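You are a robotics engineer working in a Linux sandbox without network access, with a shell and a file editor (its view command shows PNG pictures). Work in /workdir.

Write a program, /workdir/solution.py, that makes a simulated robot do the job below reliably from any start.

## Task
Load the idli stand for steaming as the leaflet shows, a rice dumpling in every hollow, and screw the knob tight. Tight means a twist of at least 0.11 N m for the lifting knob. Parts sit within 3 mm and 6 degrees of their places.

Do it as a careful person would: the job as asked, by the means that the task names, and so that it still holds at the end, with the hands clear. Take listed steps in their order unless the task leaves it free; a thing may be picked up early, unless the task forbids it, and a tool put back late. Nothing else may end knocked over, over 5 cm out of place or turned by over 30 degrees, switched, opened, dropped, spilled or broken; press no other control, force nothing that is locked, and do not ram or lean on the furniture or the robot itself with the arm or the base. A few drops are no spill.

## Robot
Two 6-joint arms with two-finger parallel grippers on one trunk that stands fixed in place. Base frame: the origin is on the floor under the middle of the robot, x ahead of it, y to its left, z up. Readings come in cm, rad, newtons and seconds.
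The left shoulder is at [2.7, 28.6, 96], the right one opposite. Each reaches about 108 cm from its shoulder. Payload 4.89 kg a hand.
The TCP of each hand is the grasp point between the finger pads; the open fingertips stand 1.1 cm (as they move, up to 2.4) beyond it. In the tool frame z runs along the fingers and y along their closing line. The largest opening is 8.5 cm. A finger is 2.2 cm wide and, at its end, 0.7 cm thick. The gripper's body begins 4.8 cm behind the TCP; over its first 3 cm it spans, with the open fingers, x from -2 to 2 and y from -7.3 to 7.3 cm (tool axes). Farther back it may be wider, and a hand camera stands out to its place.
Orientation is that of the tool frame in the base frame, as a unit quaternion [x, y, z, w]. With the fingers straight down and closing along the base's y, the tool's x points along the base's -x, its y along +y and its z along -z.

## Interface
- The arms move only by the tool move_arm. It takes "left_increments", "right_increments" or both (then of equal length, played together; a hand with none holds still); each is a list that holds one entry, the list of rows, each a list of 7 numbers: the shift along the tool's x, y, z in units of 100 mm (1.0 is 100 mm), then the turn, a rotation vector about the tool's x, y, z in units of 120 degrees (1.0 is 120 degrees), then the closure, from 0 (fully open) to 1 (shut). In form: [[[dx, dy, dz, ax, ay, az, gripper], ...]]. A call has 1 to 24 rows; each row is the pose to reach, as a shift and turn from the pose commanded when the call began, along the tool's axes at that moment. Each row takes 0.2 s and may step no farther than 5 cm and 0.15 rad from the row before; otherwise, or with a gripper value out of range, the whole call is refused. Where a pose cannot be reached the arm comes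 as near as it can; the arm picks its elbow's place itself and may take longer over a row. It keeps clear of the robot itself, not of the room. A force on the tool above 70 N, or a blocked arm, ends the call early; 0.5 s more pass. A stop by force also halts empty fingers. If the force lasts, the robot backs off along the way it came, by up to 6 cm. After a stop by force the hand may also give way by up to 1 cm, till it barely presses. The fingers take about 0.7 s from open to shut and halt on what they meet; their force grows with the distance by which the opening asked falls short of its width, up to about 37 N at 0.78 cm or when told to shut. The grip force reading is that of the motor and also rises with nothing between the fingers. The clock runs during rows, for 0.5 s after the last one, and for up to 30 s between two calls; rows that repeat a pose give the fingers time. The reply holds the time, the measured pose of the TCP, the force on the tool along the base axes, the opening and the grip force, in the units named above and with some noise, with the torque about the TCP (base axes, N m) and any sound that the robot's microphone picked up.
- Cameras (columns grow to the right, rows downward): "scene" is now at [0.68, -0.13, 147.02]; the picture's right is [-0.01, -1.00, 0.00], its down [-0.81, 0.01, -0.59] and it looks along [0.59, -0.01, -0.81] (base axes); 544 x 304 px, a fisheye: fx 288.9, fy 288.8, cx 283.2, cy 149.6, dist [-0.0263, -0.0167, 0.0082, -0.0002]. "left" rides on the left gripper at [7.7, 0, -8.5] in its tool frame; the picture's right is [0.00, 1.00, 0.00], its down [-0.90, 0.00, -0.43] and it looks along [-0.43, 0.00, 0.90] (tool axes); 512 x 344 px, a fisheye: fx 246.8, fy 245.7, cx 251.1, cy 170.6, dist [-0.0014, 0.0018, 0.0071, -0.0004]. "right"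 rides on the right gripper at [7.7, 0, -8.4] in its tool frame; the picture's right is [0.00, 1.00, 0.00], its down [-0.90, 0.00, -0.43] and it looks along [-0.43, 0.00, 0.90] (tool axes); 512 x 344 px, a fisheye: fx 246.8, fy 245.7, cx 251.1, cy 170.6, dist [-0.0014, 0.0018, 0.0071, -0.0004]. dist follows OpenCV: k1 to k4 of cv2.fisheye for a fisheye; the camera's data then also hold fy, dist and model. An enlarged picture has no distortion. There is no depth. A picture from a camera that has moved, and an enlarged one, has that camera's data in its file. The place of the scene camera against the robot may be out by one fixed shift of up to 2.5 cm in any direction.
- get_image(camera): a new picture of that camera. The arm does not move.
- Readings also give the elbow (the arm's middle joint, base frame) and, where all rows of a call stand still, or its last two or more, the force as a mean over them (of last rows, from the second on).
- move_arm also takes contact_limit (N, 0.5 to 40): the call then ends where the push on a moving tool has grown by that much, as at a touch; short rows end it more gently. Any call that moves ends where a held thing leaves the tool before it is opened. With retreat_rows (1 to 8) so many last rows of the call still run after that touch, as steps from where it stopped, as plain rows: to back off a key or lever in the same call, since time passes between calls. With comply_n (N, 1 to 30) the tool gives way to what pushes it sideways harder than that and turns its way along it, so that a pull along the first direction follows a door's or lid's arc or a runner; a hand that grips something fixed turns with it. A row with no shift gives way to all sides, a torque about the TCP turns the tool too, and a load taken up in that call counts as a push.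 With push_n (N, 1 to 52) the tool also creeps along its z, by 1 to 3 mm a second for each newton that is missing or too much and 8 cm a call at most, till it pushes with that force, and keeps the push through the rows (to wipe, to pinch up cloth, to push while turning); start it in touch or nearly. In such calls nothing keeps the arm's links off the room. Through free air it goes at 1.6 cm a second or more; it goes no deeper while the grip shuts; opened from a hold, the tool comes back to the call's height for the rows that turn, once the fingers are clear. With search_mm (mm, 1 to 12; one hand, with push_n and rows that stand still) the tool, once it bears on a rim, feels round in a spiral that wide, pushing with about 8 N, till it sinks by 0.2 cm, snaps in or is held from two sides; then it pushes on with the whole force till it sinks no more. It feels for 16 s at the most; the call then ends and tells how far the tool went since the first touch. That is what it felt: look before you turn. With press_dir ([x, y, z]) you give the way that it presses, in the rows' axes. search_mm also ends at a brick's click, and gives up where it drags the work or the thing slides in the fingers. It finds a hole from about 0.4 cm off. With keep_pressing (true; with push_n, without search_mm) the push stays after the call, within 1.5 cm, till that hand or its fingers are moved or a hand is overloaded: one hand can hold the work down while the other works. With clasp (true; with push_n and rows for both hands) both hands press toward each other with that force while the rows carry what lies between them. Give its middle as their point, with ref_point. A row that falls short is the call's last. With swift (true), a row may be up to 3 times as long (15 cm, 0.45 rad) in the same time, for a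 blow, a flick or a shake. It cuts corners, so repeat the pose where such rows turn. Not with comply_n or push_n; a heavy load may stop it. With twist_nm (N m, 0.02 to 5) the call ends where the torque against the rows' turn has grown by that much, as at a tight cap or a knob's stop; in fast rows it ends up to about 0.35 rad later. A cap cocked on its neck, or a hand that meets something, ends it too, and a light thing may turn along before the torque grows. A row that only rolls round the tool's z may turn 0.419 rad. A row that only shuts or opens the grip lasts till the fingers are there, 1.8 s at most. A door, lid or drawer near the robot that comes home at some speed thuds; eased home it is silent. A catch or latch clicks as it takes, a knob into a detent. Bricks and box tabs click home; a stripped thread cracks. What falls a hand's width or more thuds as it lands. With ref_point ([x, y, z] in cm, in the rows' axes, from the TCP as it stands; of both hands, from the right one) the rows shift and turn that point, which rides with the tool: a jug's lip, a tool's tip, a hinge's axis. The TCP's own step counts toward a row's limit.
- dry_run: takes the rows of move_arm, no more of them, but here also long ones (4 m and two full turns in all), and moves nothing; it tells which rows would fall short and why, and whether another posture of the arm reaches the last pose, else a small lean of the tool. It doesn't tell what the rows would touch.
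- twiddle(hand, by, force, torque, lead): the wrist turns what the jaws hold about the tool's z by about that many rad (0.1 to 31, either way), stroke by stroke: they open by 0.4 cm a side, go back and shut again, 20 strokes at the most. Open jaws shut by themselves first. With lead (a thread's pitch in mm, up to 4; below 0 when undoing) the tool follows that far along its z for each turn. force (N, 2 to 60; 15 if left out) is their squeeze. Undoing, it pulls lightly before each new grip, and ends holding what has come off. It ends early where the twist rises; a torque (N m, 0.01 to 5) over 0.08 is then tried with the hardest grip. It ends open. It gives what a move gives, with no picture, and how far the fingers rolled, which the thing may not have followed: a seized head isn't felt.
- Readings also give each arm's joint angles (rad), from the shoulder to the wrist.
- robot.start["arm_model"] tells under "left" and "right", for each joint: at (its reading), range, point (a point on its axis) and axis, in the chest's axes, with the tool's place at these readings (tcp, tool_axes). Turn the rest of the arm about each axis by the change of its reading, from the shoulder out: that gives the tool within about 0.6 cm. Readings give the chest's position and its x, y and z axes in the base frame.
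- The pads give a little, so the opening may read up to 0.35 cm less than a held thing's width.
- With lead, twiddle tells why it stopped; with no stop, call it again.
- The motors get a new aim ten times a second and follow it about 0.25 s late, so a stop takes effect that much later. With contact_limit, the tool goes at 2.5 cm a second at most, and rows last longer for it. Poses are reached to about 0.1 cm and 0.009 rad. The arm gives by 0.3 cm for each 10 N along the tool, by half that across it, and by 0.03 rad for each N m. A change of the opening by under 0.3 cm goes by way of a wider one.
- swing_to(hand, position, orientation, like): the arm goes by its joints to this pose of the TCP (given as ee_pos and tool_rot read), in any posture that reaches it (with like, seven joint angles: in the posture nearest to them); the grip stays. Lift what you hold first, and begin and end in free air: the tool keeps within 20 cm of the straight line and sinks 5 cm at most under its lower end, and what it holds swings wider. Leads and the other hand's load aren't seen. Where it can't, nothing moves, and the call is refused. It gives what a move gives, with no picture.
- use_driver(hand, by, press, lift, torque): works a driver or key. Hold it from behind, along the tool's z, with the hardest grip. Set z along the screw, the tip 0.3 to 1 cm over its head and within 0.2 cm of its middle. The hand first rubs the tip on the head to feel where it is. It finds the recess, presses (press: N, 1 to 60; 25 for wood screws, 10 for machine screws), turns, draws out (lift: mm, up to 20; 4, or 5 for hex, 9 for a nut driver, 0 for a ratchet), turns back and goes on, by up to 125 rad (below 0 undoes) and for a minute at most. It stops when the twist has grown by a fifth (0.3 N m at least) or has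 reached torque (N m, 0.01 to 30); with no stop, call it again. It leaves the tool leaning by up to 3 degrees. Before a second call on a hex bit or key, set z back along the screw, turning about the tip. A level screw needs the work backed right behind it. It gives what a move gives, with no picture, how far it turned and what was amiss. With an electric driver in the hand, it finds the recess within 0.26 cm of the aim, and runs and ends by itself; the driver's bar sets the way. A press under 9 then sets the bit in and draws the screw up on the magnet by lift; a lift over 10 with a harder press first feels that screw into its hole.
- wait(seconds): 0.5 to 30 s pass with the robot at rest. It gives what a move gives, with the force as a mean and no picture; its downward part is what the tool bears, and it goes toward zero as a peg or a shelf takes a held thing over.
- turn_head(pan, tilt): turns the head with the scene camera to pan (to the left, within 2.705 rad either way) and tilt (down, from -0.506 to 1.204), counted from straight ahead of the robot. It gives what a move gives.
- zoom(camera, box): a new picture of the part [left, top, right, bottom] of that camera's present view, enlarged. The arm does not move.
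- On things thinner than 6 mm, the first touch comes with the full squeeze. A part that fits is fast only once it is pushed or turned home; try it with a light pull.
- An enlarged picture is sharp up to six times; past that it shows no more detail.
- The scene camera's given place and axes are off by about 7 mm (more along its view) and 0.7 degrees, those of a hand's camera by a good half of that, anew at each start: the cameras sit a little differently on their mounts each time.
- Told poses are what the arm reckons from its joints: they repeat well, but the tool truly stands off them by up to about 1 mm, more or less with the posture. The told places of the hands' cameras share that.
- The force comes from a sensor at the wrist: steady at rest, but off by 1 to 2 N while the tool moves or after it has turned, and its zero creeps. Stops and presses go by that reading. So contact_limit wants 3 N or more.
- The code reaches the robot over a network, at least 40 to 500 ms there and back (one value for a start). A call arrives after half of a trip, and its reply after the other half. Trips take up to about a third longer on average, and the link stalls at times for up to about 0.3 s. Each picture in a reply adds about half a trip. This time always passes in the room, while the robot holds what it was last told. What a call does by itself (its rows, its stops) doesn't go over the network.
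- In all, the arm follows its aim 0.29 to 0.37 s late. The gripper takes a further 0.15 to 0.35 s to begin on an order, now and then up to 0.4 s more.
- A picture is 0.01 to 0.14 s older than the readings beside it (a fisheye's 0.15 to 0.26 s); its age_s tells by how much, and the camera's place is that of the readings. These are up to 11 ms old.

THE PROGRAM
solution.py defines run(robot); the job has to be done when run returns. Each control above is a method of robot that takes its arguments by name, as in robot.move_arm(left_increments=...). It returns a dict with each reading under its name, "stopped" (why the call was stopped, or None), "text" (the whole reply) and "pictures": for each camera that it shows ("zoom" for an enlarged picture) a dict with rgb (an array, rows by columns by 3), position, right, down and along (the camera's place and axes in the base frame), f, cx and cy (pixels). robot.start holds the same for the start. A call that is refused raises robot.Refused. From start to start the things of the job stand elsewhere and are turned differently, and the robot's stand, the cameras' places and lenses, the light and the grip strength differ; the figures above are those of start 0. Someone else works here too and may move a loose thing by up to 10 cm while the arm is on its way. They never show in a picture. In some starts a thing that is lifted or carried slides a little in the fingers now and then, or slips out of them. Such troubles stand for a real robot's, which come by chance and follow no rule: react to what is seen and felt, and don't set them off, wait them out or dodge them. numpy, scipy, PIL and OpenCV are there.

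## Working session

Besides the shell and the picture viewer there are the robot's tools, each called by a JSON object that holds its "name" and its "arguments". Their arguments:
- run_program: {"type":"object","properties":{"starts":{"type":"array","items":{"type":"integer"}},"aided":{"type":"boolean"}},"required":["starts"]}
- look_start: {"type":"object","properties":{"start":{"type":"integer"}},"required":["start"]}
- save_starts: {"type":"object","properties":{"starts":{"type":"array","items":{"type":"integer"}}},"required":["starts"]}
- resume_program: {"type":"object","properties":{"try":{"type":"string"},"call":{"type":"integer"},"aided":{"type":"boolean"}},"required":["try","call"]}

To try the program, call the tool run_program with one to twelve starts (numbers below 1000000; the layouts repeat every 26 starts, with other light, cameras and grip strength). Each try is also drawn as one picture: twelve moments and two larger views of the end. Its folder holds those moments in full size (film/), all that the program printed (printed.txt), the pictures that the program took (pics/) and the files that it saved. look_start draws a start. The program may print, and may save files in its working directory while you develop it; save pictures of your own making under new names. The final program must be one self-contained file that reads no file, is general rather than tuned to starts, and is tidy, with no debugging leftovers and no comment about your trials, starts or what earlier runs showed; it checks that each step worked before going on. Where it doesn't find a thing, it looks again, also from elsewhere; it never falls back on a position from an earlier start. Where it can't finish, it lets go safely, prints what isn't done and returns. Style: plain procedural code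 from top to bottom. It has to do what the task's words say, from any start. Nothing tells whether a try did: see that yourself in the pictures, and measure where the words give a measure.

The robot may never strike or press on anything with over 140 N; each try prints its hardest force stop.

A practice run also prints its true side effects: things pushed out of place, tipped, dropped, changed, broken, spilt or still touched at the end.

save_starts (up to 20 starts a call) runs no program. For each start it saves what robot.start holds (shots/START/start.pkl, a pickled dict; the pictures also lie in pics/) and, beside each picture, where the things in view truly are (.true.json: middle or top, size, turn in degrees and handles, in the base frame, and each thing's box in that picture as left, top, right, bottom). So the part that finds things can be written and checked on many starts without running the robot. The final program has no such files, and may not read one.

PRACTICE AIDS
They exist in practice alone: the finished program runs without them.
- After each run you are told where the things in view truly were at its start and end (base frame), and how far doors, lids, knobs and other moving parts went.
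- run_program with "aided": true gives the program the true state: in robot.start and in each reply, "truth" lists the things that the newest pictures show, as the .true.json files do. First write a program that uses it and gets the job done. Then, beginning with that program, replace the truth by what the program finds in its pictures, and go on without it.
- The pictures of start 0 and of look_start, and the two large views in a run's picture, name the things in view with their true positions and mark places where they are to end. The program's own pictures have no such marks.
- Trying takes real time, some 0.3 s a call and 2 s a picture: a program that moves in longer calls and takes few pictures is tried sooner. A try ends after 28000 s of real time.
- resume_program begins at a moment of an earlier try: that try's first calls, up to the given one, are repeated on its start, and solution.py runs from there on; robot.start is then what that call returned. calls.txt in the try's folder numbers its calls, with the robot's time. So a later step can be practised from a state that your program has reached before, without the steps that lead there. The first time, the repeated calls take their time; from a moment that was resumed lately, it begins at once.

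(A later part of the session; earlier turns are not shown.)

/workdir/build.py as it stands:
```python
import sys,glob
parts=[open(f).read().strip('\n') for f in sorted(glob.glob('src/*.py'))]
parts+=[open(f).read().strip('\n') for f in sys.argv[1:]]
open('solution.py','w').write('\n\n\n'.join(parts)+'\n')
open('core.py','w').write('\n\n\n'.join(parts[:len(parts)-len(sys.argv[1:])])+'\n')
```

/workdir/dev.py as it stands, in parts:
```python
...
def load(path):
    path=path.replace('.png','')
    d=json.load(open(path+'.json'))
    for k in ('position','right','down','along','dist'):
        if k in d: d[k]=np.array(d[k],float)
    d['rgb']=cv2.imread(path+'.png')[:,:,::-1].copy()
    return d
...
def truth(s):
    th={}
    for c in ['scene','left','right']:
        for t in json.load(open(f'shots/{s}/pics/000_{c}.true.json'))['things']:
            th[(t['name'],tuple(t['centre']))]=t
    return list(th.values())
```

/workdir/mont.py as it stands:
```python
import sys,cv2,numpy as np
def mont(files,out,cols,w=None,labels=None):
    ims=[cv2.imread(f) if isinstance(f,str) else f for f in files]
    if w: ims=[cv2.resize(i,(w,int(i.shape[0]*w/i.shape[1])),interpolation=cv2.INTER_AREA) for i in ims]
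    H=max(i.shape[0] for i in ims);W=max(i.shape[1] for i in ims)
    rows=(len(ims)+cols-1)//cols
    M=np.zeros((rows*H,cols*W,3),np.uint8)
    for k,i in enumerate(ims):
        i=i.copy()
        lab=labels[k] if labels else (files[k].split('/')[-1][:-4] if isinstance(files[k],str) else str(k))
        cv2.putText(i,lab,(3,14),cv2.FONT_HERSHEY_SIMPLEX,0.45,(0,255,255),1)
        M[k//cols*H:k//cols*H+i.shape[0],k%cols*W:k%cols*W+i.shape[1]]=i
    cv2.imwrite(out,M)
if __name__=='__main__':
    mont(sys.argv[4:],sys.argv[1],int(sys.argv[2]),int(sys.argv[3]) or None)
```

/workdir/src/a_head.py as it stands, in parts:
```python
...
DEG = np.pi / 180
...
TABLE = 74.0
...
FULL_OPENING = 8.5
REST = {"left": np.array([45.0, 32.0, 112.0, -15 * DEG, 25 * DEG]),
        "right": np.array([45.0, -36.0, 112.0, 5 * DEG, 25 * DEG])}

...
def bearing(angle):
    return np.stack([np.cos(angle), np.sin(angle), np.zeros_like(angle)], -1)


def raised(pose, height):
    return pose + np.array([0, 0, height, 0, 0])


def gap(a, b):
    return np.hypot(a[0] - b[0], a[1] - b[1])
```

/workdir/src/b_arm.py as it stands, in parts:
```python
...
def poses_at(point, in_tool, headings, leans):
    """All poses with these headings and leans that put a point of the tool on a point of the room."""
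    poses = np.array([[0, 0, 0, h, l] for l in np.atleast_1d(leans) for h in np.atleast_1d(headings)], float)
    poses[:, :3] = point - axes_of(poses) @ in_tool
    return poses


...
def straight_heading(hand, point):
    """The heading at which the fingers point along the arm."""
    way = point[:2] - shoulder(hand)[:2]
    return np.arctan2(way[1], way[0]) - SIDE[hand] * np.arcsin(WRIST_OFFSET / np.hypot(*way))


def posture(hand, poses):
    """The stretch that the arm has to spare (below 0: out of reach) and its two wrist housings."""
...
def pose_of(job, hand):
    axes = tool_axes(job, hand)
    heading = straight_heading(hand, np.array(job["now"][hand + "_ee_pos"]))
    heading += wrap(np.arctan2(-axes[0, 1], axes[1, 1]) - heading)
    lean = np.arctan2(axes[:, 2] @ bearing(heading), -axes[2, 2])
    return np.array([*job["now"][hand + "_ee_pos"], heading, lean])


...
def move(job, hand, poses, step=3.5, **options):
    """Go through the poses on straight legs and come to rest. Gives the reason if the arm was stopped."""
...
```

View /tmp/m.png

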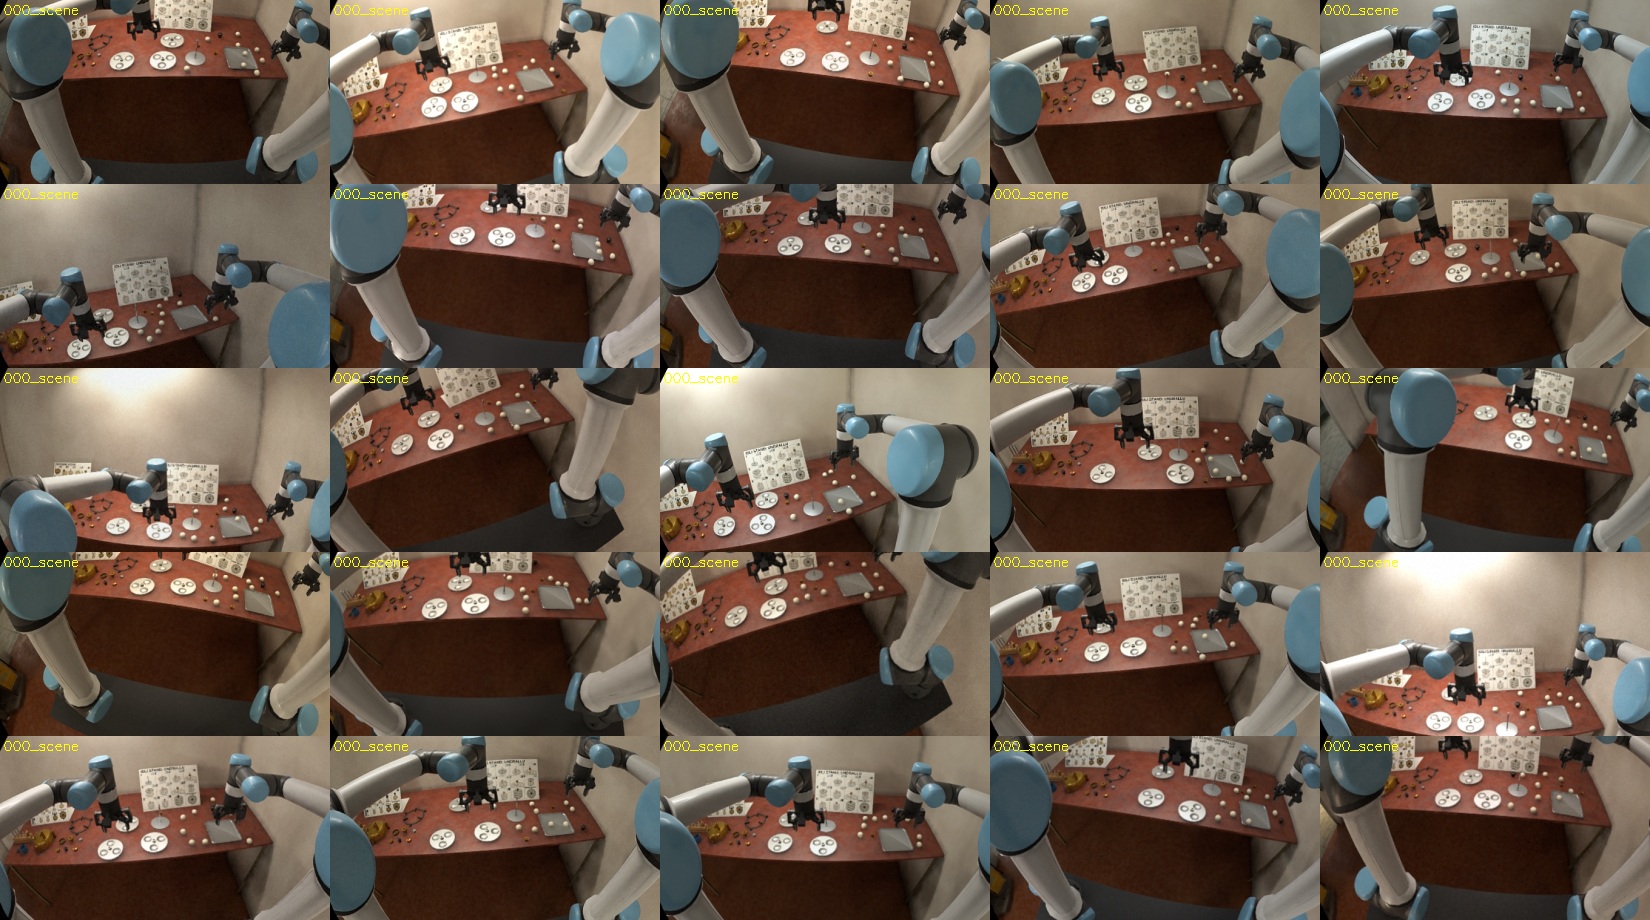

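View /tmp/m2.png

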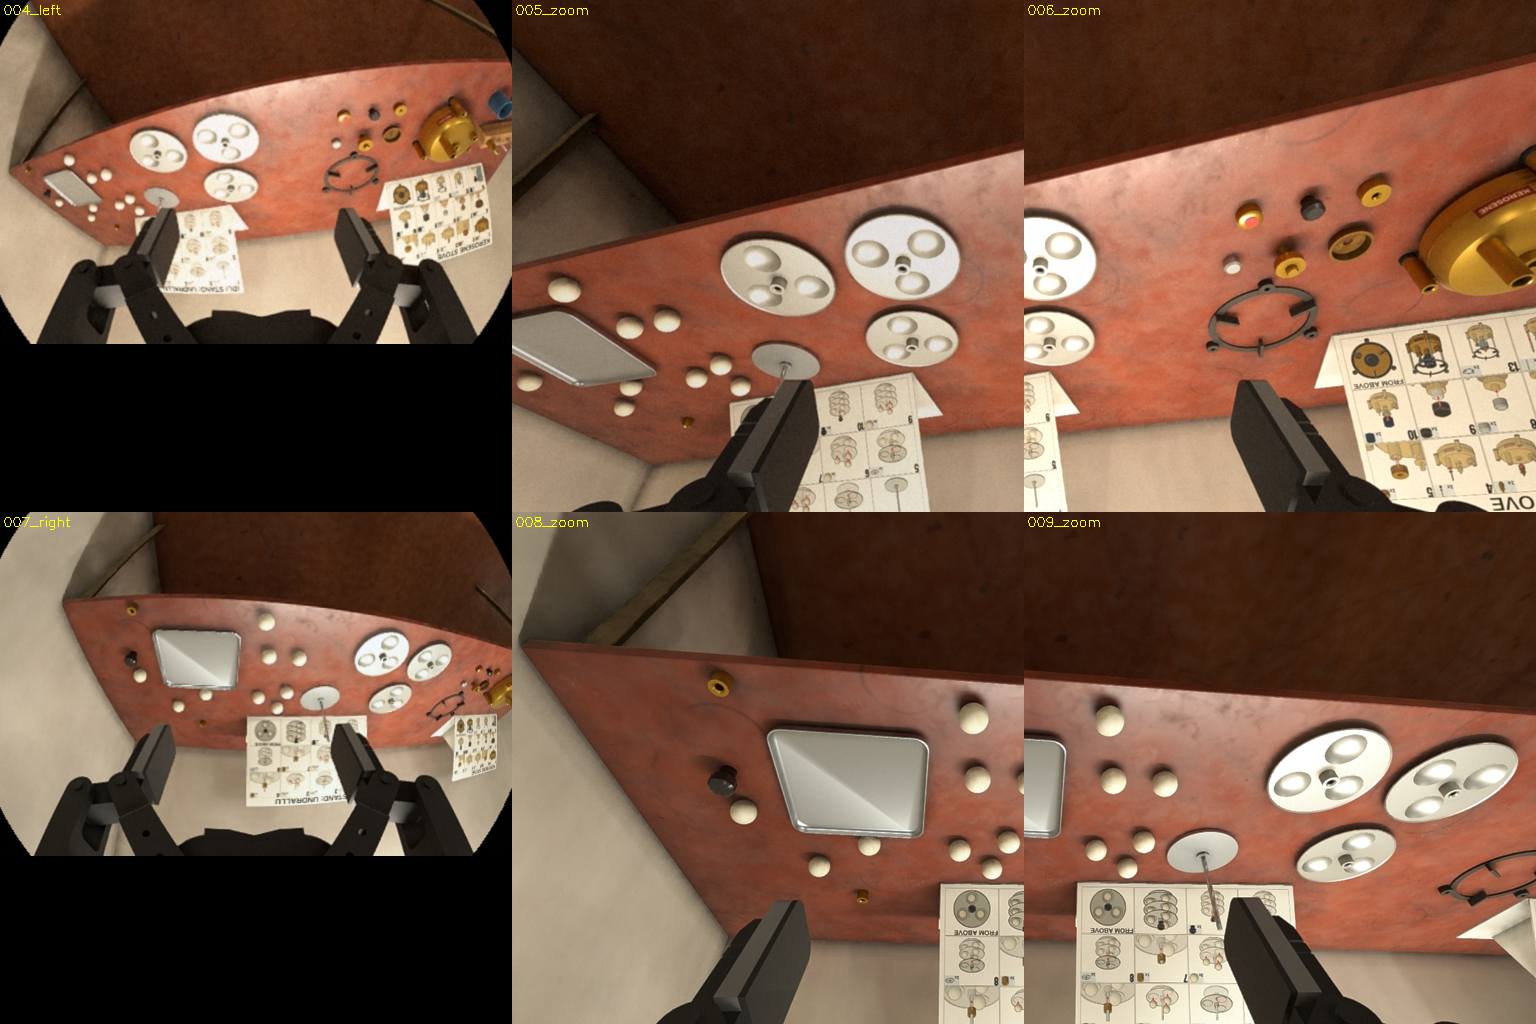

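```bash
cd /workdir && python3 mont.py /tmp/m.png 3 0 runs/012_start16/pics/0{1,2,3,4}*_{right,left}.png 2>&1 | tail -1; python3 - <<'E'
import glob
from mont import mont
f=sorted(glob.glob('runs/012_start16/pics/*.png'))[9:]
mont(f,'/tmp/m.png',3)
E
ls pics | head -50
```

```text
AttributeError: 'NoneType' object has no attribute 'shape'
m1.png
m2.png
```

View /tmp/m.png

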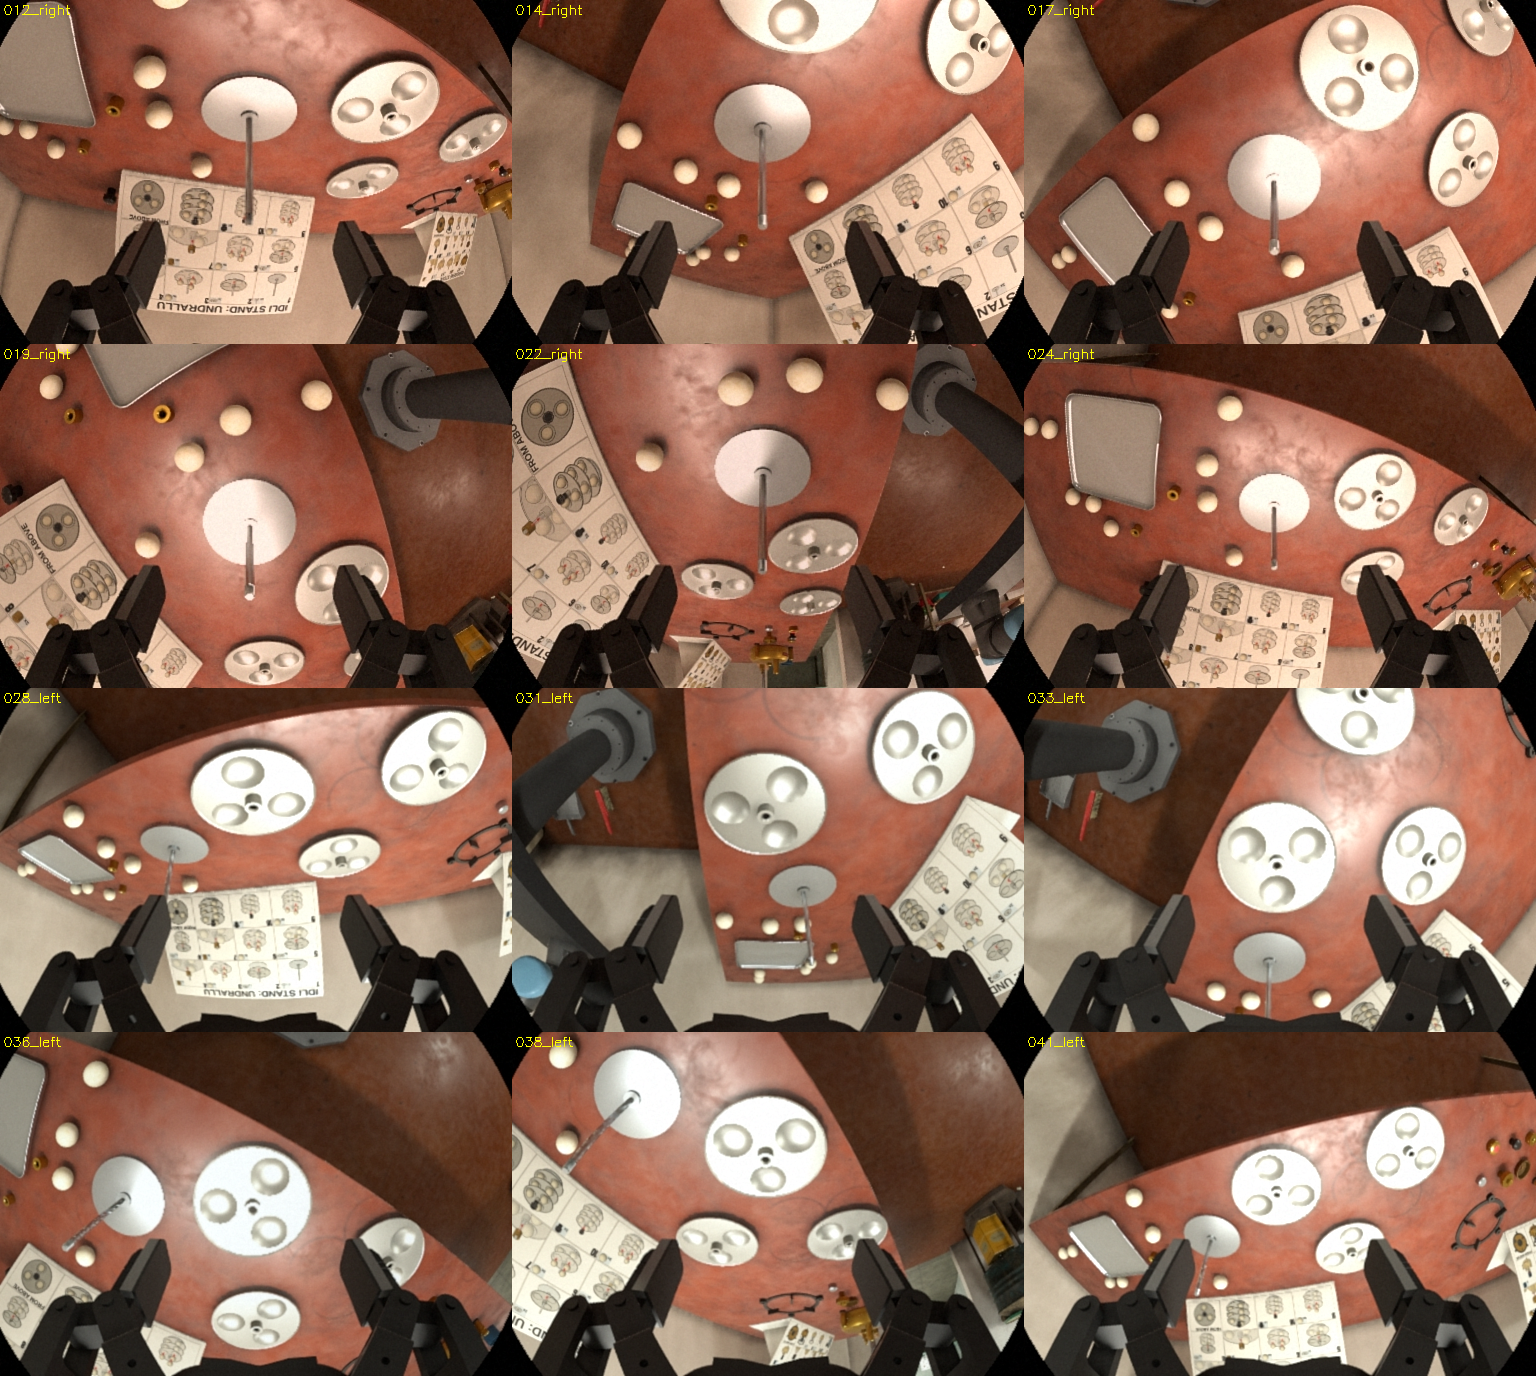

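```bash
cd /workdir && python3 - <<'E'
import re
s=open('src/a_head.py').read()
s=s.replace('[45.0, 32.0, 112.0, -15 * DEG, 25 * DEG]','[46.0, 30.0, 114.0, -25 * DEG, 35 * DEG]').replace('[45.0, -36.0, 112.0, 5 * DEG, 25 * DEG]','[47.0, -38.0, 114.0, 10 * DEG, 35 * DEG]')
open('src/a_head.py','w').write(s)
E
cat > dev_collect.py <<'E'
import pickle
def proj0(pic,P):
    d=np.array(P)-pic['position']
    x,y,z=d@pic['right'],d@pic['down'],d@pic['along']
    r=np.hypot(x,y)+1e-9; t=np.arctan2(r,z)
    return pic['f']*t*x/r+pic['cx'],pic['fy']*t*y/r+pic['cy']
def run(robot):
    job=dict(robot=robot,now=robot.start,closure=dict(left=0,right=0),wall=-66)
    log=[]
    def shot(tag,cam,box=None):
        r=robot.get_image(camera=cam) if box is None else robot.zoom(camera=cam,box=box)
        p=dict(r['pictures'][cam if box is None else 'zoom']);p.pop('rgb')
        log.append(dict(tag=tag,cam=cam,pic=p,truth=r.get('truth'),now={k:v for k,v in job['now'].items() if k not in('pictures','text','truth','arm_model')}))
        return r
    T=[]
    for h in ('left','right'):
        move(job,h,[raised(pose_of(job,h),5),REST[h]])
    for h,ys in (('left',(18,-25)),('right',(-56,-22,12))):
        r=shot('rest',h);T+=r['truth']
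        for y in ys:
            u,v=proj0(r['pictures'][h],[80,y,74])
            T+=shot('survey',h,[int(u-95),int(v-95),int(u+95),int(v+95)])['truth']
    stand=np.array([t for t in T if 'stand' in t['name']][0]['centre']);stand[2]=TABLE+0.6
    plate=np.array(min([t for t in T if 'plate' in t['name']],key=lambda t:gap(t['centre'],[68,15]))['centre'])
    for h,c in (('right',stand),('left',plate)):
        a0=straight_heading(h,c)
        for da,lean,down,height in ((0,35,48,21),(-70,20,35,26),(-45,-5,22,30),(45,-5,22,30),(70,20,35,26),(0,10,33,36)):
            for extra in range(0,40,3):
                cam=c-bearing(np.array(a0+da*DEG))*height*np.tan(down*DEG)+[0,0,height]
                pose=poses_at(cam,np.array([7.7,0,-8.5]),a0+da*DEG,lean*DEG)
                if posture(h,pose)[0][0]>1: break
                da*=0.92; lean+=2; down+=2
            pose=pose[0]; pose[2]=max(pose[2],94)
            move(job,h,[pose])
            shot('calib',h)
        move(job,h,[REST[h]])
    U={tuple(t['centre']):t for t in T}
    small=[t for t in U.values() if 'spacer' in t['name'] and t['centre'][1]<30][:2]+[t for t in U.values() if 'lifting' in t['name']][:1]
    small+=sorted([t for t in U.values() if 'dumpling' in t['name']],key=lambda t:gap(t['centre'],[79,-45]))[:2]
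    for t in small:
        c=np.array(t['centre']);a0=straight_heading('right',c)
        if c[1]<-55: a0-=30*DEG
        for lean in range(25,60,4):
            pose=poses_at(c+[0,0,11],np.zeros(3),a0,lean*DEG)
            if posture('right',pose)[0][0]>1: break
        pose=pose[0]
        now=pose_of(job,'right'); up=now.copy(); up[2]=max(up[2],95); over=pose.copy(); over[2]=95; over[0]-=3
        if now[2]<94: up[0]-=3
        move(job,'right',[up,over,pose])
        shot('close '+t['name'],'right')
    pickle.dump(log,open('log.pkl','wb'))
E
python3 build.py dev_collect.py; python3 - <<'E'
from dev import *
for s in range(26):
    T=truth(s)
    print(s,[(t['centre'][:2],t['centre'][2]) for t in T if 'dumpling' in t['name'] and t['centre'][2]>75.8], end=' | ')
print(set(t['name'] for s in range(26) for t in truth(s)))
E
```

```text
0 [([82.4, -46.0], 76.1), ([71.6, -41.6], 76.1)] | 1 [] | 2 [] | 3 [([81.5, -43.5], 76.1)] | 4 [] | 5 [] | 6 [([76.8, -44.7], 76.1), ([70.5, -44.4], 76.1)] | 7 [([83.2, -38.0], 76.1)] | 8 [] | 9 [([80.9, -44.8], 76.1)] | 10 [([84.9, -40.3], 76.1)] | 11 [([72.9, -46.0], 76.1)] | 12 [([71.3, -39.0], 76.1)] | 13 [([69.6, -35.7], 76.1), ([79.8, -34.8], 76.1)] | 14 [([71.3, -43.2], 76.1), ([68.9, -54.3], 76.1)] | 15 [] | 16 [] | 17 [] | 18 [([77.1, -40.2], 76.1)] | 19 [] | 20 [] | 21 [([72.4, -47.9], 76.1), ([73.3, -38.0], 76.1)] | 22 [] | 23 [([66.9, -36.4], 76.1)] | 24 [([76.1, -33.4], 76.1)] | 25 [([82.1, -39.1], 76.1)] | {'stand foot', 'steel tray', 'lifting knob', 'brass spacer', 'idli plate', 'rice dumpling'}
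```

{"name": "run_program", "arguments": {"starts": [26,29,32,33,39,40,43,47,48,51], "aided": true}}

```text
start 26: the program ran to its end; ended at 88 s after 45 calls; force stops 0; side effects: none; picture: runs/013_start26/film.png
truly, at the start (base frame, cm): stand foot middle [78.2, -12.8, 81.5], turned 0.0 degrees; idli plate middle [76.3, 6.4, 75.4], turned -96.0 degrees; rice dumpling middle [68.5, -7.2, 75.7], turned -178.0 degrees; rice dumpling middle [87.9, -57.2, 75.7], turned -89.0 degrees; rice dumpling middle [91.3, -43.6, 75.7], turned -179.0 degrees; brass spacer middle [90.1, -15.9, 74.9], turned -62.0 degrees; idli plate middle [76.8, 31.4, 75.4], turned 23.0 degrees; rice dumpling middle [96.3, -23.0, 75.7], turned 149.0 degrees; rice dumpling middle [82.4, -46.0, 76.1], turned 20.0 degrees; rice dumpling middle [66.4, -49.2, 75.7], turned 100.0 degrees; brass spacer middle [82.8, -26.2, 74.9], turned 144.0 degrees; idli plate middle [95.5, 1.0, 75.4], turned -87.0 degrees; rice dumpling middle [71.6, -41.6, 76.1], turned -178.0 degrees; rice dumpling middle [104.9, -47.5, 75.7], turned 132.0 degrees; rice dumpling middle [77.5, -57.3, 75.7], turned -102.0 degrees; lifting knob middle [101.5, -32.6, 75.7], turned -138.0 degrees
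truly, at the end (base frame, cm): stand foot middle [78.2, -12.8, 81.5], turned 0.0 degrees; idli plate middle [76.3, 6.4, 75.4], turned -96.0 degrees; rice dumpling middle [68.5, -7.2, 75.7], turned -178.0 degrees; rice dumpling middle [87.9, -57.2, 75.7], turned -89.0 degrees; rice dumpling middle [91.3, -43.6, 75.7], turned -179.0 degrees; brass spacer middle [90.1, -15.9, 74.9], turned -62.0 degrees; idli plate middle [76.8, 31.4, 75.4], turned 23.0 degrees; rice dumpling middle [96.3, -23.0, 75.7], turned 149.0 degrees; rice dumpling middle [82.4, -46.0, 76.1], turned 20.0 degrees; rice dumpling middle [66.4, -49.2, 75.7], turned 100.0 degrees; brass spacer middle [82.8, -26.2, 74.9], turned 144.0 degrees; idli plate middle [95.5, 1.0, 75.4], turned -87.0 degrees; rice dumpling middle [71.6, -41.6, 76.1], turned -178.0 degrees; rice dumpling middle [104.9, -47.5, 75.7], turned 132.0 degrees; rice dumpling middle [77.5, -57.3, 75.7], turned -102.0 degrees; lifting knob middle [101.5, -32.6, 75.7], turned -138.0 degrees

start 29: the program ran to its end; ended at 71 s after 45 calls; force stops 0; side effects: none; picture: runs/013_start29/film.png
truly, at the start (base frame, cm): stand foot middle [78.3, -16.4, 81.5], turned -88.0 degrees; idli plate middle [70.8, 1.6, 75.4], turned -86.0 degrees; rice dumpling middle [66.2, -21.3, 75.7], turned -92.0 degrees; rice dumpling middle [72.0, -62.2, 75.7], turned 75.0 degrees; rice dumpling middle [81.5, -43.5, 76.1], turned -103.0 degrees; brass spacer middle [78.3, -60.7, 74.9], turned 31.0 degrees; idli plate middle [79.6, 23.8, 75.4], turned 50.0 degrees; rice dumpling middle [96.5, -47.4, 75.7], turned 179.0 degrees; rice dumpling middle [64.8, -62.5, 75.7], turned -29.0 degrees; rice dumpling middle [99.8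, -57.4, 75.7], turned 27.0 degrees; brass spacer middle [87.9, -56.7, 74.9], turned 17.0 degrees; idli plate middle [89.3, 2.6, 75.4], turned -88.0 degrees; rice dumpling middle [94.9, -19.6, 75.7], turned -174.0 degrees; rice dumpling middle [75.9, -33.0, 75.7], turned -128.0 degrees; rice dumpling middle [64.4, -27.5, 75.7], turned 105.0 degrees; lifting knob middle [89.4, -29.2, 75.7], turned -135.0 degrees
truly, at the end (base frame, cm): stand foot middle [78.3, -16.4, 81.5], turned -88.0 degrees; idli plate middle [70.8, 1.6, 75.4], turned -86.0 degrees; rice dumpling middle [66.2, -21.3, 75.7], turned -92.0 degrees; rice dumpling middle [72.0, -62.2, 75.7], turned 75.0 degrees; rice dumpling middle [81.5, -43.5, 76.1], turned -103.0 degrees; brass spacer middle [78.3, -60.7, 74.9], turned 31.0 degrees; idli plate middle [79.6, 23.8, 75.4], turned 50.0 degrees; rice dumpling middle [64.8, -62.5, 75.7], turned -29.0 degrees; rice dumpling middle [99.8, -57.4, 75.7], turned 27.0 degrees; brass spacer middle [87.9, -56.7, 74.9], turned 17.0 degrees; idli plate middle [89.3, 2.6, 75.4], turned -88.0 degrees; rice dumpling middle [94.9, -19.6, 75.7], turned -174.0 degrees; rice dumpling middle [75.9, -33.0, 75.7], turned -128.0 degrees; rice dumpling middle [64.4, -27.5, 75.7], turned 105.0 degrees; lifting knob middle [89.4, -29.2, 75.7], turned -135.0 degrees; steel tray middle [74.5, -47.0, 74.7], turned -90.0 degrees

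start 32: the program ran to its end; ended at 78 s after 45 calls; force stops 0; side effects: none; picture: runs/013_start32/film.png
truly, at the start (base frame, cm): stand foot middle [81.0, -4.5, 81.5], turned -91.0 degrees; idli plate middle [72.4, 14.4, 75.4], turned -101.0 degrees; rice dumpling middle [76.8, -44.7, 76.1], turned -80.0 degrees; rice dumpling middle [68.6, -17.2, 75.7], turned 94.0 degrees; rice dumpling middle [86.7, -18.6, 75.7], turned -152.0 degrees; brass spacer middle [74.7, -15.9, 74.9], turned 91.0 degrees; idli plate middle [70.4, 38.0, 75.4], turned 63.0 degrees; rice dumpling middle [70.5, -44.4, 76.1], turned 156.0 degrees; rice dumpling middle [91.3, -34.9, 75.7], turned -120.0 degrees; rice dumpling middle [69.5, -54.1, 75.7], turned -94.0 degrees; brass spacer middle [92.4, -2.4, 74.9], turned 133.0 degrees; idli plate middle [101.9, 26.6, 75.4], turned 2.0 degrees; rice dumpling middle [92.1, -9.6, 75.7], turned -23.0 degrees; rice dumpling middle [61.9, -37.3, 75.7], turned 64.0 degrees; rice dumpling middle [97.6, -36.4, 75.7], turned -97.0 degrees; lifting knob middle [83.2, -55.0, 75.7], turned 111.0 degrees
truly, at the end (base frame, cm): stand foot middle [81.0, -4.5, 81.5], turned -91.0 degrees; idli plate middle [72.4, 14.4, 75.4], turned -101.0 degrees; rice dumpling middle [76.8, -44.7, 76.1], turned -80.0 degrees; rice dumpling middle [68.6, -17.2, 75.7], turned 94.0 degrees; rice dumpling middle [86.7, -18.6, 75.7], turned -152.0 degrees; brass spacer middle [74.7, -15.9, 74.9], turned 91.0 degrees; idli plate middle [70.4, 38.0, 75.4], turned 63.0 degrees; rice dumpling middle [70.5, -44.4, 76.1], turned 156.0 degrees; rice dumpling middle [91.3, -34.9, 75.7], turned -120.0 degrees; rice dumpling middle [69.5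, -54.1, 75.7], turned -94.0 degrees; brass spacer middle [92.4, -2.4, 74.9], turned 133.0 degrees; idli plate middle [101.9, 26.6, 75.4], turned 2.0 degrees; rice dumpling middle [92.1, -9.6, 75.7], turned -23.0 degrees; rice dumpling middle [61.9, -37.3, 75.7], turned 64.0 degrees; rice dumpling middle [97.6, -36.4, 75.7], turned -97.0 degrees; lifting knob middle [83.2, -55.0, 75.7], turned 111.0 degrees

start 33: the program ran to its end; ended at 83 s after 45 calls; force stops 0; side effects: none; picture: runs/013_start33/film.png
truly, at the start (base frame, cm): stand foot middle [88.2, -9.3, 81.5], turned -2.0 degrees; idli plate middle [71.4, 5.0, 75.4], turned -96.0 degrees; rice dumpling middle [92.4, -52.0, 75.7], turned -143.0 degrees; rice dumpling middle [90.7, -23.1, 75.7], turned 109.0 degrees; rice dumpling middle [66.2, -56.5, 75.7], turned 0.0 degrees; brass spacer middle [73.4, -59.3, 74.9], turned -70.0 degrees; idli plate middle [67.1, 33.0, 75.4], turned -139.0 degrees; rice dumpling middle [81.3, -20.2, 75.7], turned 167.0 degrees; rice dumpling middle [69.3, -26.7, 75.7], turned -95.0 degrees; rice dumpling middle [62.2, -28.3, 75.7], turned 131.0 degrees; brass spacer middle [71.2, -9.8, 74.9], turned 179.0 degrees; idli plate middle [94.3, 27.3, 75.4], turned -55.0 degrees; rice dumpling middle [65.4, -12.0, 75.7], turned -107.0 degrees; rice dumpling middle [83.2, -38.0, 76.1], turned 42.0 degrees; rice dumpling middle [90.9, -36.7, 75.7], turned 43.0 degrees; lifting knob middle [106.3, -49.3, 75.7], turned -59.0 degrees
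truly, at the end (base frame, cm): stand foot middle [88.2, -9.3, 81.5], turned -2.0 degrees; idli plate middle [71.4, 5.0, 75.4], turned -96.0 degrees; rice dumpling middle [92.4, -52.0, 75.7], turned -143.0 degrees; rice dumpling middle [90.7, -23.1, 75.7], turned 109.0 degrees; rice dumpling middle [66.2, -56.5, 75.7], turned 0.0 degrees; brass spacer middle [73.4, -59.3, 74.9], turned -70.0 degrees; idli plate middle [67.1, 33.0, 75.4], turned -139.0 degrees; rice dumpling middle [81.3, -20.2, 75.7], turned 167.0 degrees; rice dumpling middle [69.3, -26.7, 75.7], turned -95.0 degrees; rice dumpling middle [62.2, -28.3, 75.7], turned 131.0 degrees; brass spacer middle [71.2, -9.8, 74.9], turned 179.0 degrees; idli plate middle [94.3, 27.3, 75.4], turned -55.0 degrees; rice dumpling middle [65.4, -12.0, 75.7], turned -107.0 degrees; rice dumpling middle [83.2, -38.0, 76.1], turned 42.0 degrees; rice dumpling middle [90.9, -36.7, 75.7], turned 43.0 degrees; lifting knob middle [106.3, -49.3, 75.7], turned -59.0 degrees

start 39: the program ran to its end; ended at 82 s after 45 calls; force stops 0; side effects: none; picture: runs/013_start39/film.png
truly, at the start (base frame, cm): stand foot middle [86.2, -15.2, 81.5], turned 91.0 degrees; idli plate middle [69.7, -14.7, 75.4], turned -179.0 degrees; rice dumpling middle [88.8, -32.0, 75.7], turned 3.0 degrees; rice dumpling middle [77.3, -56.6, 75.7], turned 90.0 degrees; rice dumpling middle [69.6, -35.7, 76.1], turned 153.0 degrees; brass spacer middle [63.6, -28.3, 74.9], turned -110.0 degrees; idli plate middle [70.5, 30.7, 75.4], turned -16.0 degrees; rice dumpling middle [79.8, -34.8, 76.1], turned 12.0 degrees; rice dumpling middle [63.9, -52.8, 75.7], turned -65.0 degrees; brass spacer middle [89.7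, -25.1, 74.9], turned -143.0 degrees; idli plate middle [88.9, 3.1, 75.4], turned -165.0 degrees; rice dumpling middle [63.5, -42.3, 75.7], turned 164.0 degrees; rice dumpling middle [101.9, -53.4, 75.7], turned -79.0 degrees; rice dumpling middle [79.3, -26.6, 75.7], turned 111.0 degrees; lifting knob middle [94.9, -35.2, 75.7], turned -45.0 degrees; steel tray middle [75.2, -41.8, 74.7], turned -89.0 degrees
truly, at the end (base frame, cm): stand foot middle [86.2, -15.2, 81.5], turned 91.0 degrees; idli plate middle [69.7, -14.7, 75.4], turned -179.0 degrees; rice dumpling middle [88.8, -32.0, 75.7], turned 3.0 degrees; rice dumpling middle [77.3, -56.6, 75.7], turned 90.0 degrees; rice dumpling middle [69.6, -35.7, 76.1], turned 153.0 degrees; brass spacer middle [63.6, -28.3, 74.9], turned -110.0 degrees; idli plate middle [70.5, 30.7, 75.4], turned -16.0 degrees; rice dumpling middle [79.8, -34.8, 76.1], turned 12.0 degrees; rice dumpling middle [63.9, -52.8, 75.7], turned -65.0 degrees; rice dumpling middle [111.8, -47.1, 75.7], turned 165.0 degrees; brass spacer middle [89.7, -25.1, 74.9], turned -143.0 degrees; idli plate middle [88.9, 3.1, 75.4], turned -165.0 degrees; rice dumpling middle [63.5, -42.3, 75.7], turned 164.0 degrees; rice dumpling middle [101.9, -53.4, 75.7], turned -79.0 degrees; rice dumpling middle [79.3, -26.6, 75.7], turned 111.0 degrees; lifting knob middle [94.9, -35.2, 75.7], turned -45.0 degrees

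start 40: the program ran to its end; ended at 73 s after 45 calls; force stops 0; side effects: none; picture: runs/013_start40/film.png
truly, at the start (base frame, cm): stand foot middle [78.6, -20.1, 81.5], turned -11.0 degrees; idli plate middle [70.3, 1.1, 75.4], turned -91.0 degrees; rice dumpling middle [71.3, -43.2, 76.1], turned -163.0 degrees; rice dumpling middle [68.9, -54.3, 76.1], turned -105.0 degrees; rice dumpling middle [94.5, -31.1, 75.7], turned -143.0 degrees; brass spacer middle [72.6, -31.5, 74.9], turned 112.0 degrees; idli plate middle [91.1, 25.1, 75.4], turned 79.0 degrees; rice dumpling middle [94.8, -44.8, 75.7], turned 86.0 degrees; rice dumpling middle [88.1, -64.0, 75.7], turned 91.0 degrees; rice dumpling middle [65.8, -31.7, 75.7], turned -47.0 degrees; brass spacer middle [104.4, -41.6, 74.9], turned 102.0 degrees; idli plate middle [89.2, -0.9, 75.4], turned 96.0 degrees; rice dumpling middle [90.7, -16.0, 75.7], turned 46.0 degrees; rice dumpling middle [94.9, -53.5, 75.7], turned -134.0 degrees; rice dumpling middle [66.4, -23.8, 75.7], turned -40.0 degrees; lifting knob middle [104.7, -46.8, 75.7], turned -80.0 degrees
truly, at the end (base frame, cm): stand foot middle [78.6, -20.1, 81.5], turned -11.0 degrees; idli plate middle [70.3, 1.1, 75.4], turned -91.0 degrees; rice dumpling middle [71.3, -43.2, 76.1], turned -163.0 degrees; rice dumpling middle [68.9, -54.3, 76.1], turned -105.0 degrees; rice dumpling middle [94.5, -31.1, 75.7], turned -143.0 degrees; brass spacer middle [72.6, -31.5, 74.9], turned 112.0 degrees; idli plate middle [91.1, 25.1, 75.4], turned 79.0 degrees; rice dumpling middle [94.8, -44.8, 75.7], turned 86.0 degrees; rice dumpling middle [88.1, -64.0, 75.7], turned 91.0 degrees; rice dumpling middle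 [65.8, -31.7, 75.7], turned -47.0 degrees; brass spacer middle [104.4, -41.6, 74.9], turned 102.0 degrees; idli plate middle [89.2, -0.9, 75.4], turned 96.0 degrees; rice dumpling middle [90.7, -16.0, 75.7], turned 46.0 degrees; rice dumpling middle [94.9, -53.5, 75.7], turned -134.0 degrees; rice dumpling middle [66.4, -23.8, 75.7], turned -40.0 degrees; lifting knob middle [104.7, -46.8, 75.7], turned -80.0 degrees

start 43: the program ran to its end; ended at 77 s after 45 calls; force stops 0; side effects: none; picture: runs/013_start43/film.png
truly, at the start (base frame, cm): stand foot middle [91.4, -21.2, 81.5], turned -93.0 degrees; idli plate middle [70.5, 8.7, 75.4], turned 96.0 degrees; rice dumpling middle [98.7, -35.4, 75.7], turned -150.0 degrees; rice dumpling middle [64.8, -56.4, 75.7], turned -102.0 degrees; rice dumpling middle [61.8, -44.9, 75.7], turned -24.0 degrees; brass spacer middle [77.9, -18.3, 74.9], turned -175.0 degrees; idli plate middle [74.1, 32.6, 75.4], turned -80.0 degrees; rice dumpling middle [70.7, -5.2, 75.7], turned -123.0 degrees; rice dumpling middle [71.2, -12.0, 75.7], turned 146.0 degrees; rice dumpling middle [92.0, -58.0, 75.7], turned 119.0 degrees; brass spacer middle [87.7, -11.5, 74.9], turned 76.0 degrees; idli plate middle [89.4, 5.0, 75.4], turned -177.0 degrees; rice dumpling middle [78.3, -60.4, 75.7], turned 62.0 degrees; rice dumpling middle [71.8, -21.8, 75.7], turned -103.0 degrees; rice dumpling middle [81.0, -11.7, 75.7], turned -11.0 degrees; lifting knob middle [96.2, -46.6, 75.7], turned 134.0 degrees
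truly, at the end (base frame, cm): stand foot middle [91.4, -21.2, 81.5], turned -93.0 degrees; idli plate middle [70.5, 8.7, 75.4], turned 96.0 degrees; rice dumpling middle [98.7, -35.4, 75.7], turned -150.0 degrees; rice dumpling middle [64.8, -56.4, 75.7], turned -102.0 degrees; rice dumpling middle [61.8, -44.9, 75.7], turned -24.0 degrees; brass spacer middle [77.9, -18.3, 74.9], turned -175.0 degrees; idli plate middle [74.1, 32.6, 75.4], turned -80.0 degrees; rice dumpling middle [70.7, -5.2, 75.7], turned -123.0 degrees; rice dumpling middle [71.2, -12.0, 75.7], turned 146.0 degrees; rice dumpling middle [92.0, -58.0, 75.7], turned 119.0 degrees; brass spacer middle [87.7, -11.5, 74.9], turned 76.0 degrees; idli plate middle [89.4, 5.0, 75.4], turned -177.0 degrees; rice dumpling middle [78.3, -60.4, 75.7], turned 62.0 degrees; rice dumpling middle [71.8, -21.8, 75.7], turned -103.0 degrees; rice dumpling middle [81.0, -11.7, 75.7], turned -11.0 degrees; lifting knob middle [96.2, -46.6, 75.7], turned 134.0 degrees

start 47: the program ran to its end; ended at 81 s after 45 calls; force stops 0; side effects: none; picture: runs/013_start47/film.png
truly, at the start (base frame, cm): stand foot middle [85.1, -17.8, 81.5], turned -83.0 degrees; idli plate middle [72.6, 1.2, 75.4], turned -123.0 degrees; rice dumpling middle [72.4, -47.9, 76.1], turned -164.0 degrees; rice dumpling middle [70.3, -26.6, 75.7], turned 1.0 degrees; rice dumpling middle [87.2, -32.0, 75.7], turned 7.0 degrees; brass spacer middle [63.9, -20.4, 74.9], turned 75.0 degrees; idli plate middle [69.5, 28.2, 75.4], turned 42.0 degrees; rice dumpling middle [95.0, -31.0, 75.7], turned 134.0 degrees; rice dumpling middle [87.0, -59.5, 75.7], turned -128.0 degrees; rice dumpling middle [94.5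, -57.5, 75.7], turned -97.0 degrees; brass spacer middle [91.1, -45.8, 74.9], turned -150.0 degrees; idli plate middle [101.5, 19.8, 75.4], turned -31.0 degrees; rice dumpling middle [95.1, -4.5, 75.7], turned -114.0 degrees; rice dumpling middle [73.3, -17.5, 75.7], turned -89.0 degrees; rice dumpling middle [73.3, -38.0, 76.1], turned -65.0 degrees; lifting knob middle [68.0, -59.2, 75.7], turned -161.0 degrees
truly, at the end (base frame, cm): stand foot middle [85.1, -17.8, 81.5], turned -83.0 degrees; idli plate middle [72.6, 1.2, 75.4], turned -123.0 degrees; rice dumpling middle [72.4, -47.9, 76.1], turned -164.0 degrees; rice dumpling middle [70.3, -26.6, 75.7], turned 1.0 degrees; rice dumpling middle [87.2, -32.0, 75.7], turned 7.0 degrees; brass spacer middle [63.9, -20.4, 74.9], turned 75.0 degrees; idli plate middle [69.5, 28.2, 75.4], turned 42.0 degrees; rice dumpling middle [95.0, -31.0, 75.7], turned 134.0 degrees; rice dumpling middle [87.0, -59.5, 75.7], turned -128.0 degrees; rice dumpling middle [94.5, -57.5, 75.7], turned -97.0 degrees; brass spacer middle [91.1, -45.8, 74.9], turned -150.0 degrees; idli plate middle [101.5, 19.8, 75.4], turned -31.0 degrees; rice dumpling middle [95.1, -4.5, 75.7], turned -114.0 degrees; rice dumpling middle [73.3, -17.5, 75.7], turned -89.0 degrees; rice dumpling middle [73.3, -38.0, 76.1], turned -65.0 degrees; lifting knob middle [68.0, -59.2, 75.7], turned -161.0 degrees

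start 48: the program ran to its end; ended at 73 s after 45 calls; force stops 0; side effects: none; picture: runs/013_start48/film.png
truly, at the start (base frame, cm): stand foot middle [87.8, 6.0, 81.5], turned 178.0 degrees; idli plate middle [69.9, 7.4, 75.4], turned -90.0 degrees; rice dumpling middle [75.4, -54.7, 75.7], turned -12.0 degrees; rice dumpling middle [78.1, -15.0, 75.7], turned -129.0 degrees; rice dumpling middle [68.6, -51.9, 75.7], turned 166.0 degrees; brass spacer middle [99.2, -51.3, 74.9], turned 24.0 degrees; idli plate middle [71.8, 33.9, 75.4], turned -99.0 degrees; rice dumpling middle [93.8, -26.9, 75.7], turned 50.0 degrees; rice dumpling middle [86.7, -18.4, 75.7], turned 3.0 degrees; rice dumpling middle [94.3, -20.4, 75.7], turned -46.0 degrees; brass spacer middle [78.4, -23.0, 74.9], turned 120.0 degrees; idli plate middle [94.3, 31.9, 75.4], turned -166.0 degrees; rice dumpling middle [95.3, -43.8, 75.7], turned -81.0 degrees; rice dumpling middle [93.6, -51.9, 75.7], turned -40.0 degrees; rice dumpling middle [95.3, -35.0, 75.7], turned 31.0 degrees; lifting knob middle [104.5, -43.8, 75.7], turned -56.0 degrees
truly, at the end (base frame, cm): stand foot middle [87.8, 6.0, 81.5], turned 178.0 degrees; idli plate middle [69.9, 7.4, 75.4], turned -90.0 degrees; rice dumpling middle [75.4, -54.7, 75.7], turned -12.0 degrees; rice dumpling middle [78.1, -15.0, 75.7], turned -129.0 degrees; rice dumpling middle [68.6, -51.9, 75.7], turned 166.0 degrees; brass spacer middle [99.2, -51.3, 74.9], turned 24.0 degrees; idli plate middle [71.8, 33.9, 75.4], turned -99.0 degrees; rice dumpling middle [93.8, -26.9, 75.7], turned 50.0 degrees; rice dumpling middle [86.7, -18.4, 75.7], turned 3.0 degrees; rice dumpling middle [94.3, -20.4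, 75.7], turned -46.0 degrees; brass spacer middle [78.4, -23.0, 74.9], turned 120.0 degrees; idli plate middle [94.3, 31.9, 75.4], turned -166.0 degrees; rice dumpling middle [95.3, -43.8, 75.7], turned -81.0 degrees; rice dumpling middle [93.6, -51.9, 75.7], turned -40.0 degrees; rice dumpling middle [95.3, -35.0, 75.7], turned 31.0 degrees; steel tray middle [74.5, -37.0, 74.7], turned -90.0 degrees

start 51: the program ran to its end; ended at 73 s after 45 calls; force stops 0; side effects: none; picture: runs/013_start51/film.png
truly, at the start (base frame, cm): stand foot middle [80.5, -7.2, 81.5], turned -88.0 degrees; idli plate middle [70.5, 11.2, 75.4], turned -84.0 degrees; rice dumpling middle [91.7, -10.3, 75.7], turned -78.0 degrees; rice dumpling middle [87.2, -25.9, 75.7], turned 5.0 degrees; rice dumpling middle [82.1, -39.1, 76.1], turned 81.0 degrees; brass spacer middle [107.5, -26.4, 74.9], turned -45.0 degrees; idli plate middle [70.4, 30.3, 75.4], turned -84.0 degrees; rice dumpling middle [75.3, -53.2, 75.7], turned -169.0 degrees; rice dumpling middle [67.3, -17.2, 75.7], turned 146.0 degrees; rice dumpling middle [90.8, -36.9, 75.7], turned 176.0 degrees; brass spacer middle [68.3, -53.0, 74.9], turned 21.0 degrees; idli plate middle [90.9, 16.0, 75.4], turned 84.0 degrees; rice dumpling middle [82.6, -51.9, 75.7], turned 172.0 degrees; rice dumpling middle [89.8, -19.8, 75.7], turned 60.0 degrees; rice dumpling middle [78.4, -19.7, 75.7], turned 179.0 degrees; lifting knob middle [101.4, -29.6, 75.7], turned -86.0 degrees
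truly, at the end (base frame, cm): stand foot middle [80.5, -7.2, 81.5], turned -88.0 degrees; idli plate middle [70.5, 11.2, 75.4], turned -84.0 degrees; rice dumpling middle [91.7, -10.3, 75.7], turned -78.0 degrees; rice dumpling middle [87.2, -25.9, 75.7], turned 5.0 degrees; rice dumpling middle [82.1, -39.1, 76.1], turned 81.0 degrees; brass spacer middle [107.5, -26.4, 74.9], turned -45.0 degrees; idli plate middle [70.4, 30.3, 75.4], turned -84.0 degrees; rice dumpling middle [75.3, -53.2, 75.7], turned -169.0 degrees; rice dumpling middle [67.3, -17.2, 75.7], turned 146.0 degrees; rice dumpling middle [90.8, -36.9, 75.7], turned 176.0 degrees; brass spacer middle [68.3, -53.0, 74.9], turned 21.0 degrees; idli plate middle [90.9, 16.0, 75.4], turned 84.0 degrees; rice dumpling middle [82.6, -51.9, 75.7], turned 172.0 degrees; rice dumpling middle [89.8, -19.8, 75.7], turned 60.0 degrees; rice dumpling middle [78.4, -19.7, 75.7], turned 179.0 degrees; lifting knob middle [101.4, -29.6, 75.7], turned -86.0 degrees
```

```bash
cd /workdir && cat > ds.py <<'E'
import pickle,glob,json,cv2,numpy as np
from scipy.spatial.transform import Rotation
from dev import truth
KIND={'stand foot':'stand','steel tray':'tray','lifting knob':'knob','brass spacer':'spacer','idli plate':'plate','rice dumpling':'dumpling'}
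def dataset(run):
    L=pickle.load(open(run+'/log.pkl','rb'))
    F=[f for f in sorted(glob.glob(run+'/pics/*.png')) if '/000_' not in f]
    assert len(F)==len(L)
    T={}
    for e,f in zip(L,F):
        e['file']=f; e['pic']['rgb']=cv2.imread(f)[:,:,::-1].copy()
        e['axes']=Rotation.from_quat(e['now'][e['cam']+'_tool_rot']).as_matrix(); e['tcp']=np.array(e['now'][e['cam']+'_ee_pos'])
        for t in e['truth'] or []: T[(t['name'],tuple(t['centre']))]=t
    s=int(run.split('start')[-1])
    for t in truth(s%26):
        if t['name']=='steel tray': T[(t['name'],tuple(t['centre']))]=t
    T=[dict(kind=KIND.get(t['name'],t['name']),at=np.array(t['centre']),yaw=t['yaw']) for t in T.values()]
    return L,T
RUNS=sorted(glob.glob('runs/013_*'))
E
python3 - <<'E'
from ds import *
from mont import mont
import collections
ims=[];cl=[]
for r in RUNS:
    L,T=dataset(r)
    print(r,dict(collections.Counter(t['kind'] for t in T)),[ (t['at'][:2],t['yaw']) for t in T if t['kind']=='tray'])
    if len(ims)<15: ims+=[e['pic']['rgb'][::-1,::-1,::-1] for e in L if e['tag']=='survey']
    cl+=[e['pic']['rgb'][30:210,166:346,::-1] for e in L if e['tag'].startswith('close')]
mont(ims,'/tmp/m.png',5,380)
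mont(cl,'/tmp/m2.png',10)
E
```

```text
runs/013_start26 {'stand': 1, 'plate': 3, 'dumpling': 9, 'spacer': 2, 'knob': 1} []
runs/013_start29 {'stand': 1, 'plate': 3, 'dumpling': 9, 'spacer': 2, 'knob': 1, 'tray': 1} [(array([ 74.5, -47. ]), -90.0)]
runs/013_start32 {'stand': 1, 'plate': 3, 'dumpling': 9, 'spacer': 2, 'knob': 1} []
runs/013_start33 {'stand': 1, 'plate': 3, 'dumpling': 9, 'spacer': 2, 'knob': 1} []
runs/013_start39 {'stand': 1, 'plate': 3, 'dumpling': 9, 'spacer': 2, 'knob': 1} []
runs/013_start40 {'stand': 1, 'plate': 3, 'dumpling': 9, 'spacer': 2, 'knob': 1, 'tray': 1, 'burner thimble': 1, 'leaflet': 1} [(array([ 73.9, -46.7]), -90.0)]
runs/013_start43 {'stand': 1, 'plate': 3, 'dumpling': 9, 'spacer': 2, 'knob': 1} []
runs/013_start47 {'stand': 1, 'plate': 3, 'dumpling': 9, 'spacer': 2, 'knob': 1} []
runs/013_start48 {'stand': 1, 'plate': 3, 'dumpling': 9, 'spacer': 2, 'knob': 1, 'leaflet': 1, 'tray': 1} [(array([ 74.5, -37. ]), -90.0)]
runs/013_start51 {'stand': 1, 'plate': 3, 'dumpling': 9, 'spacer': 2, 'knob': 1, 'tray': 1, 'burner thimble': 1} [(array([ 74.5, -37. ]), -90.0)]
```

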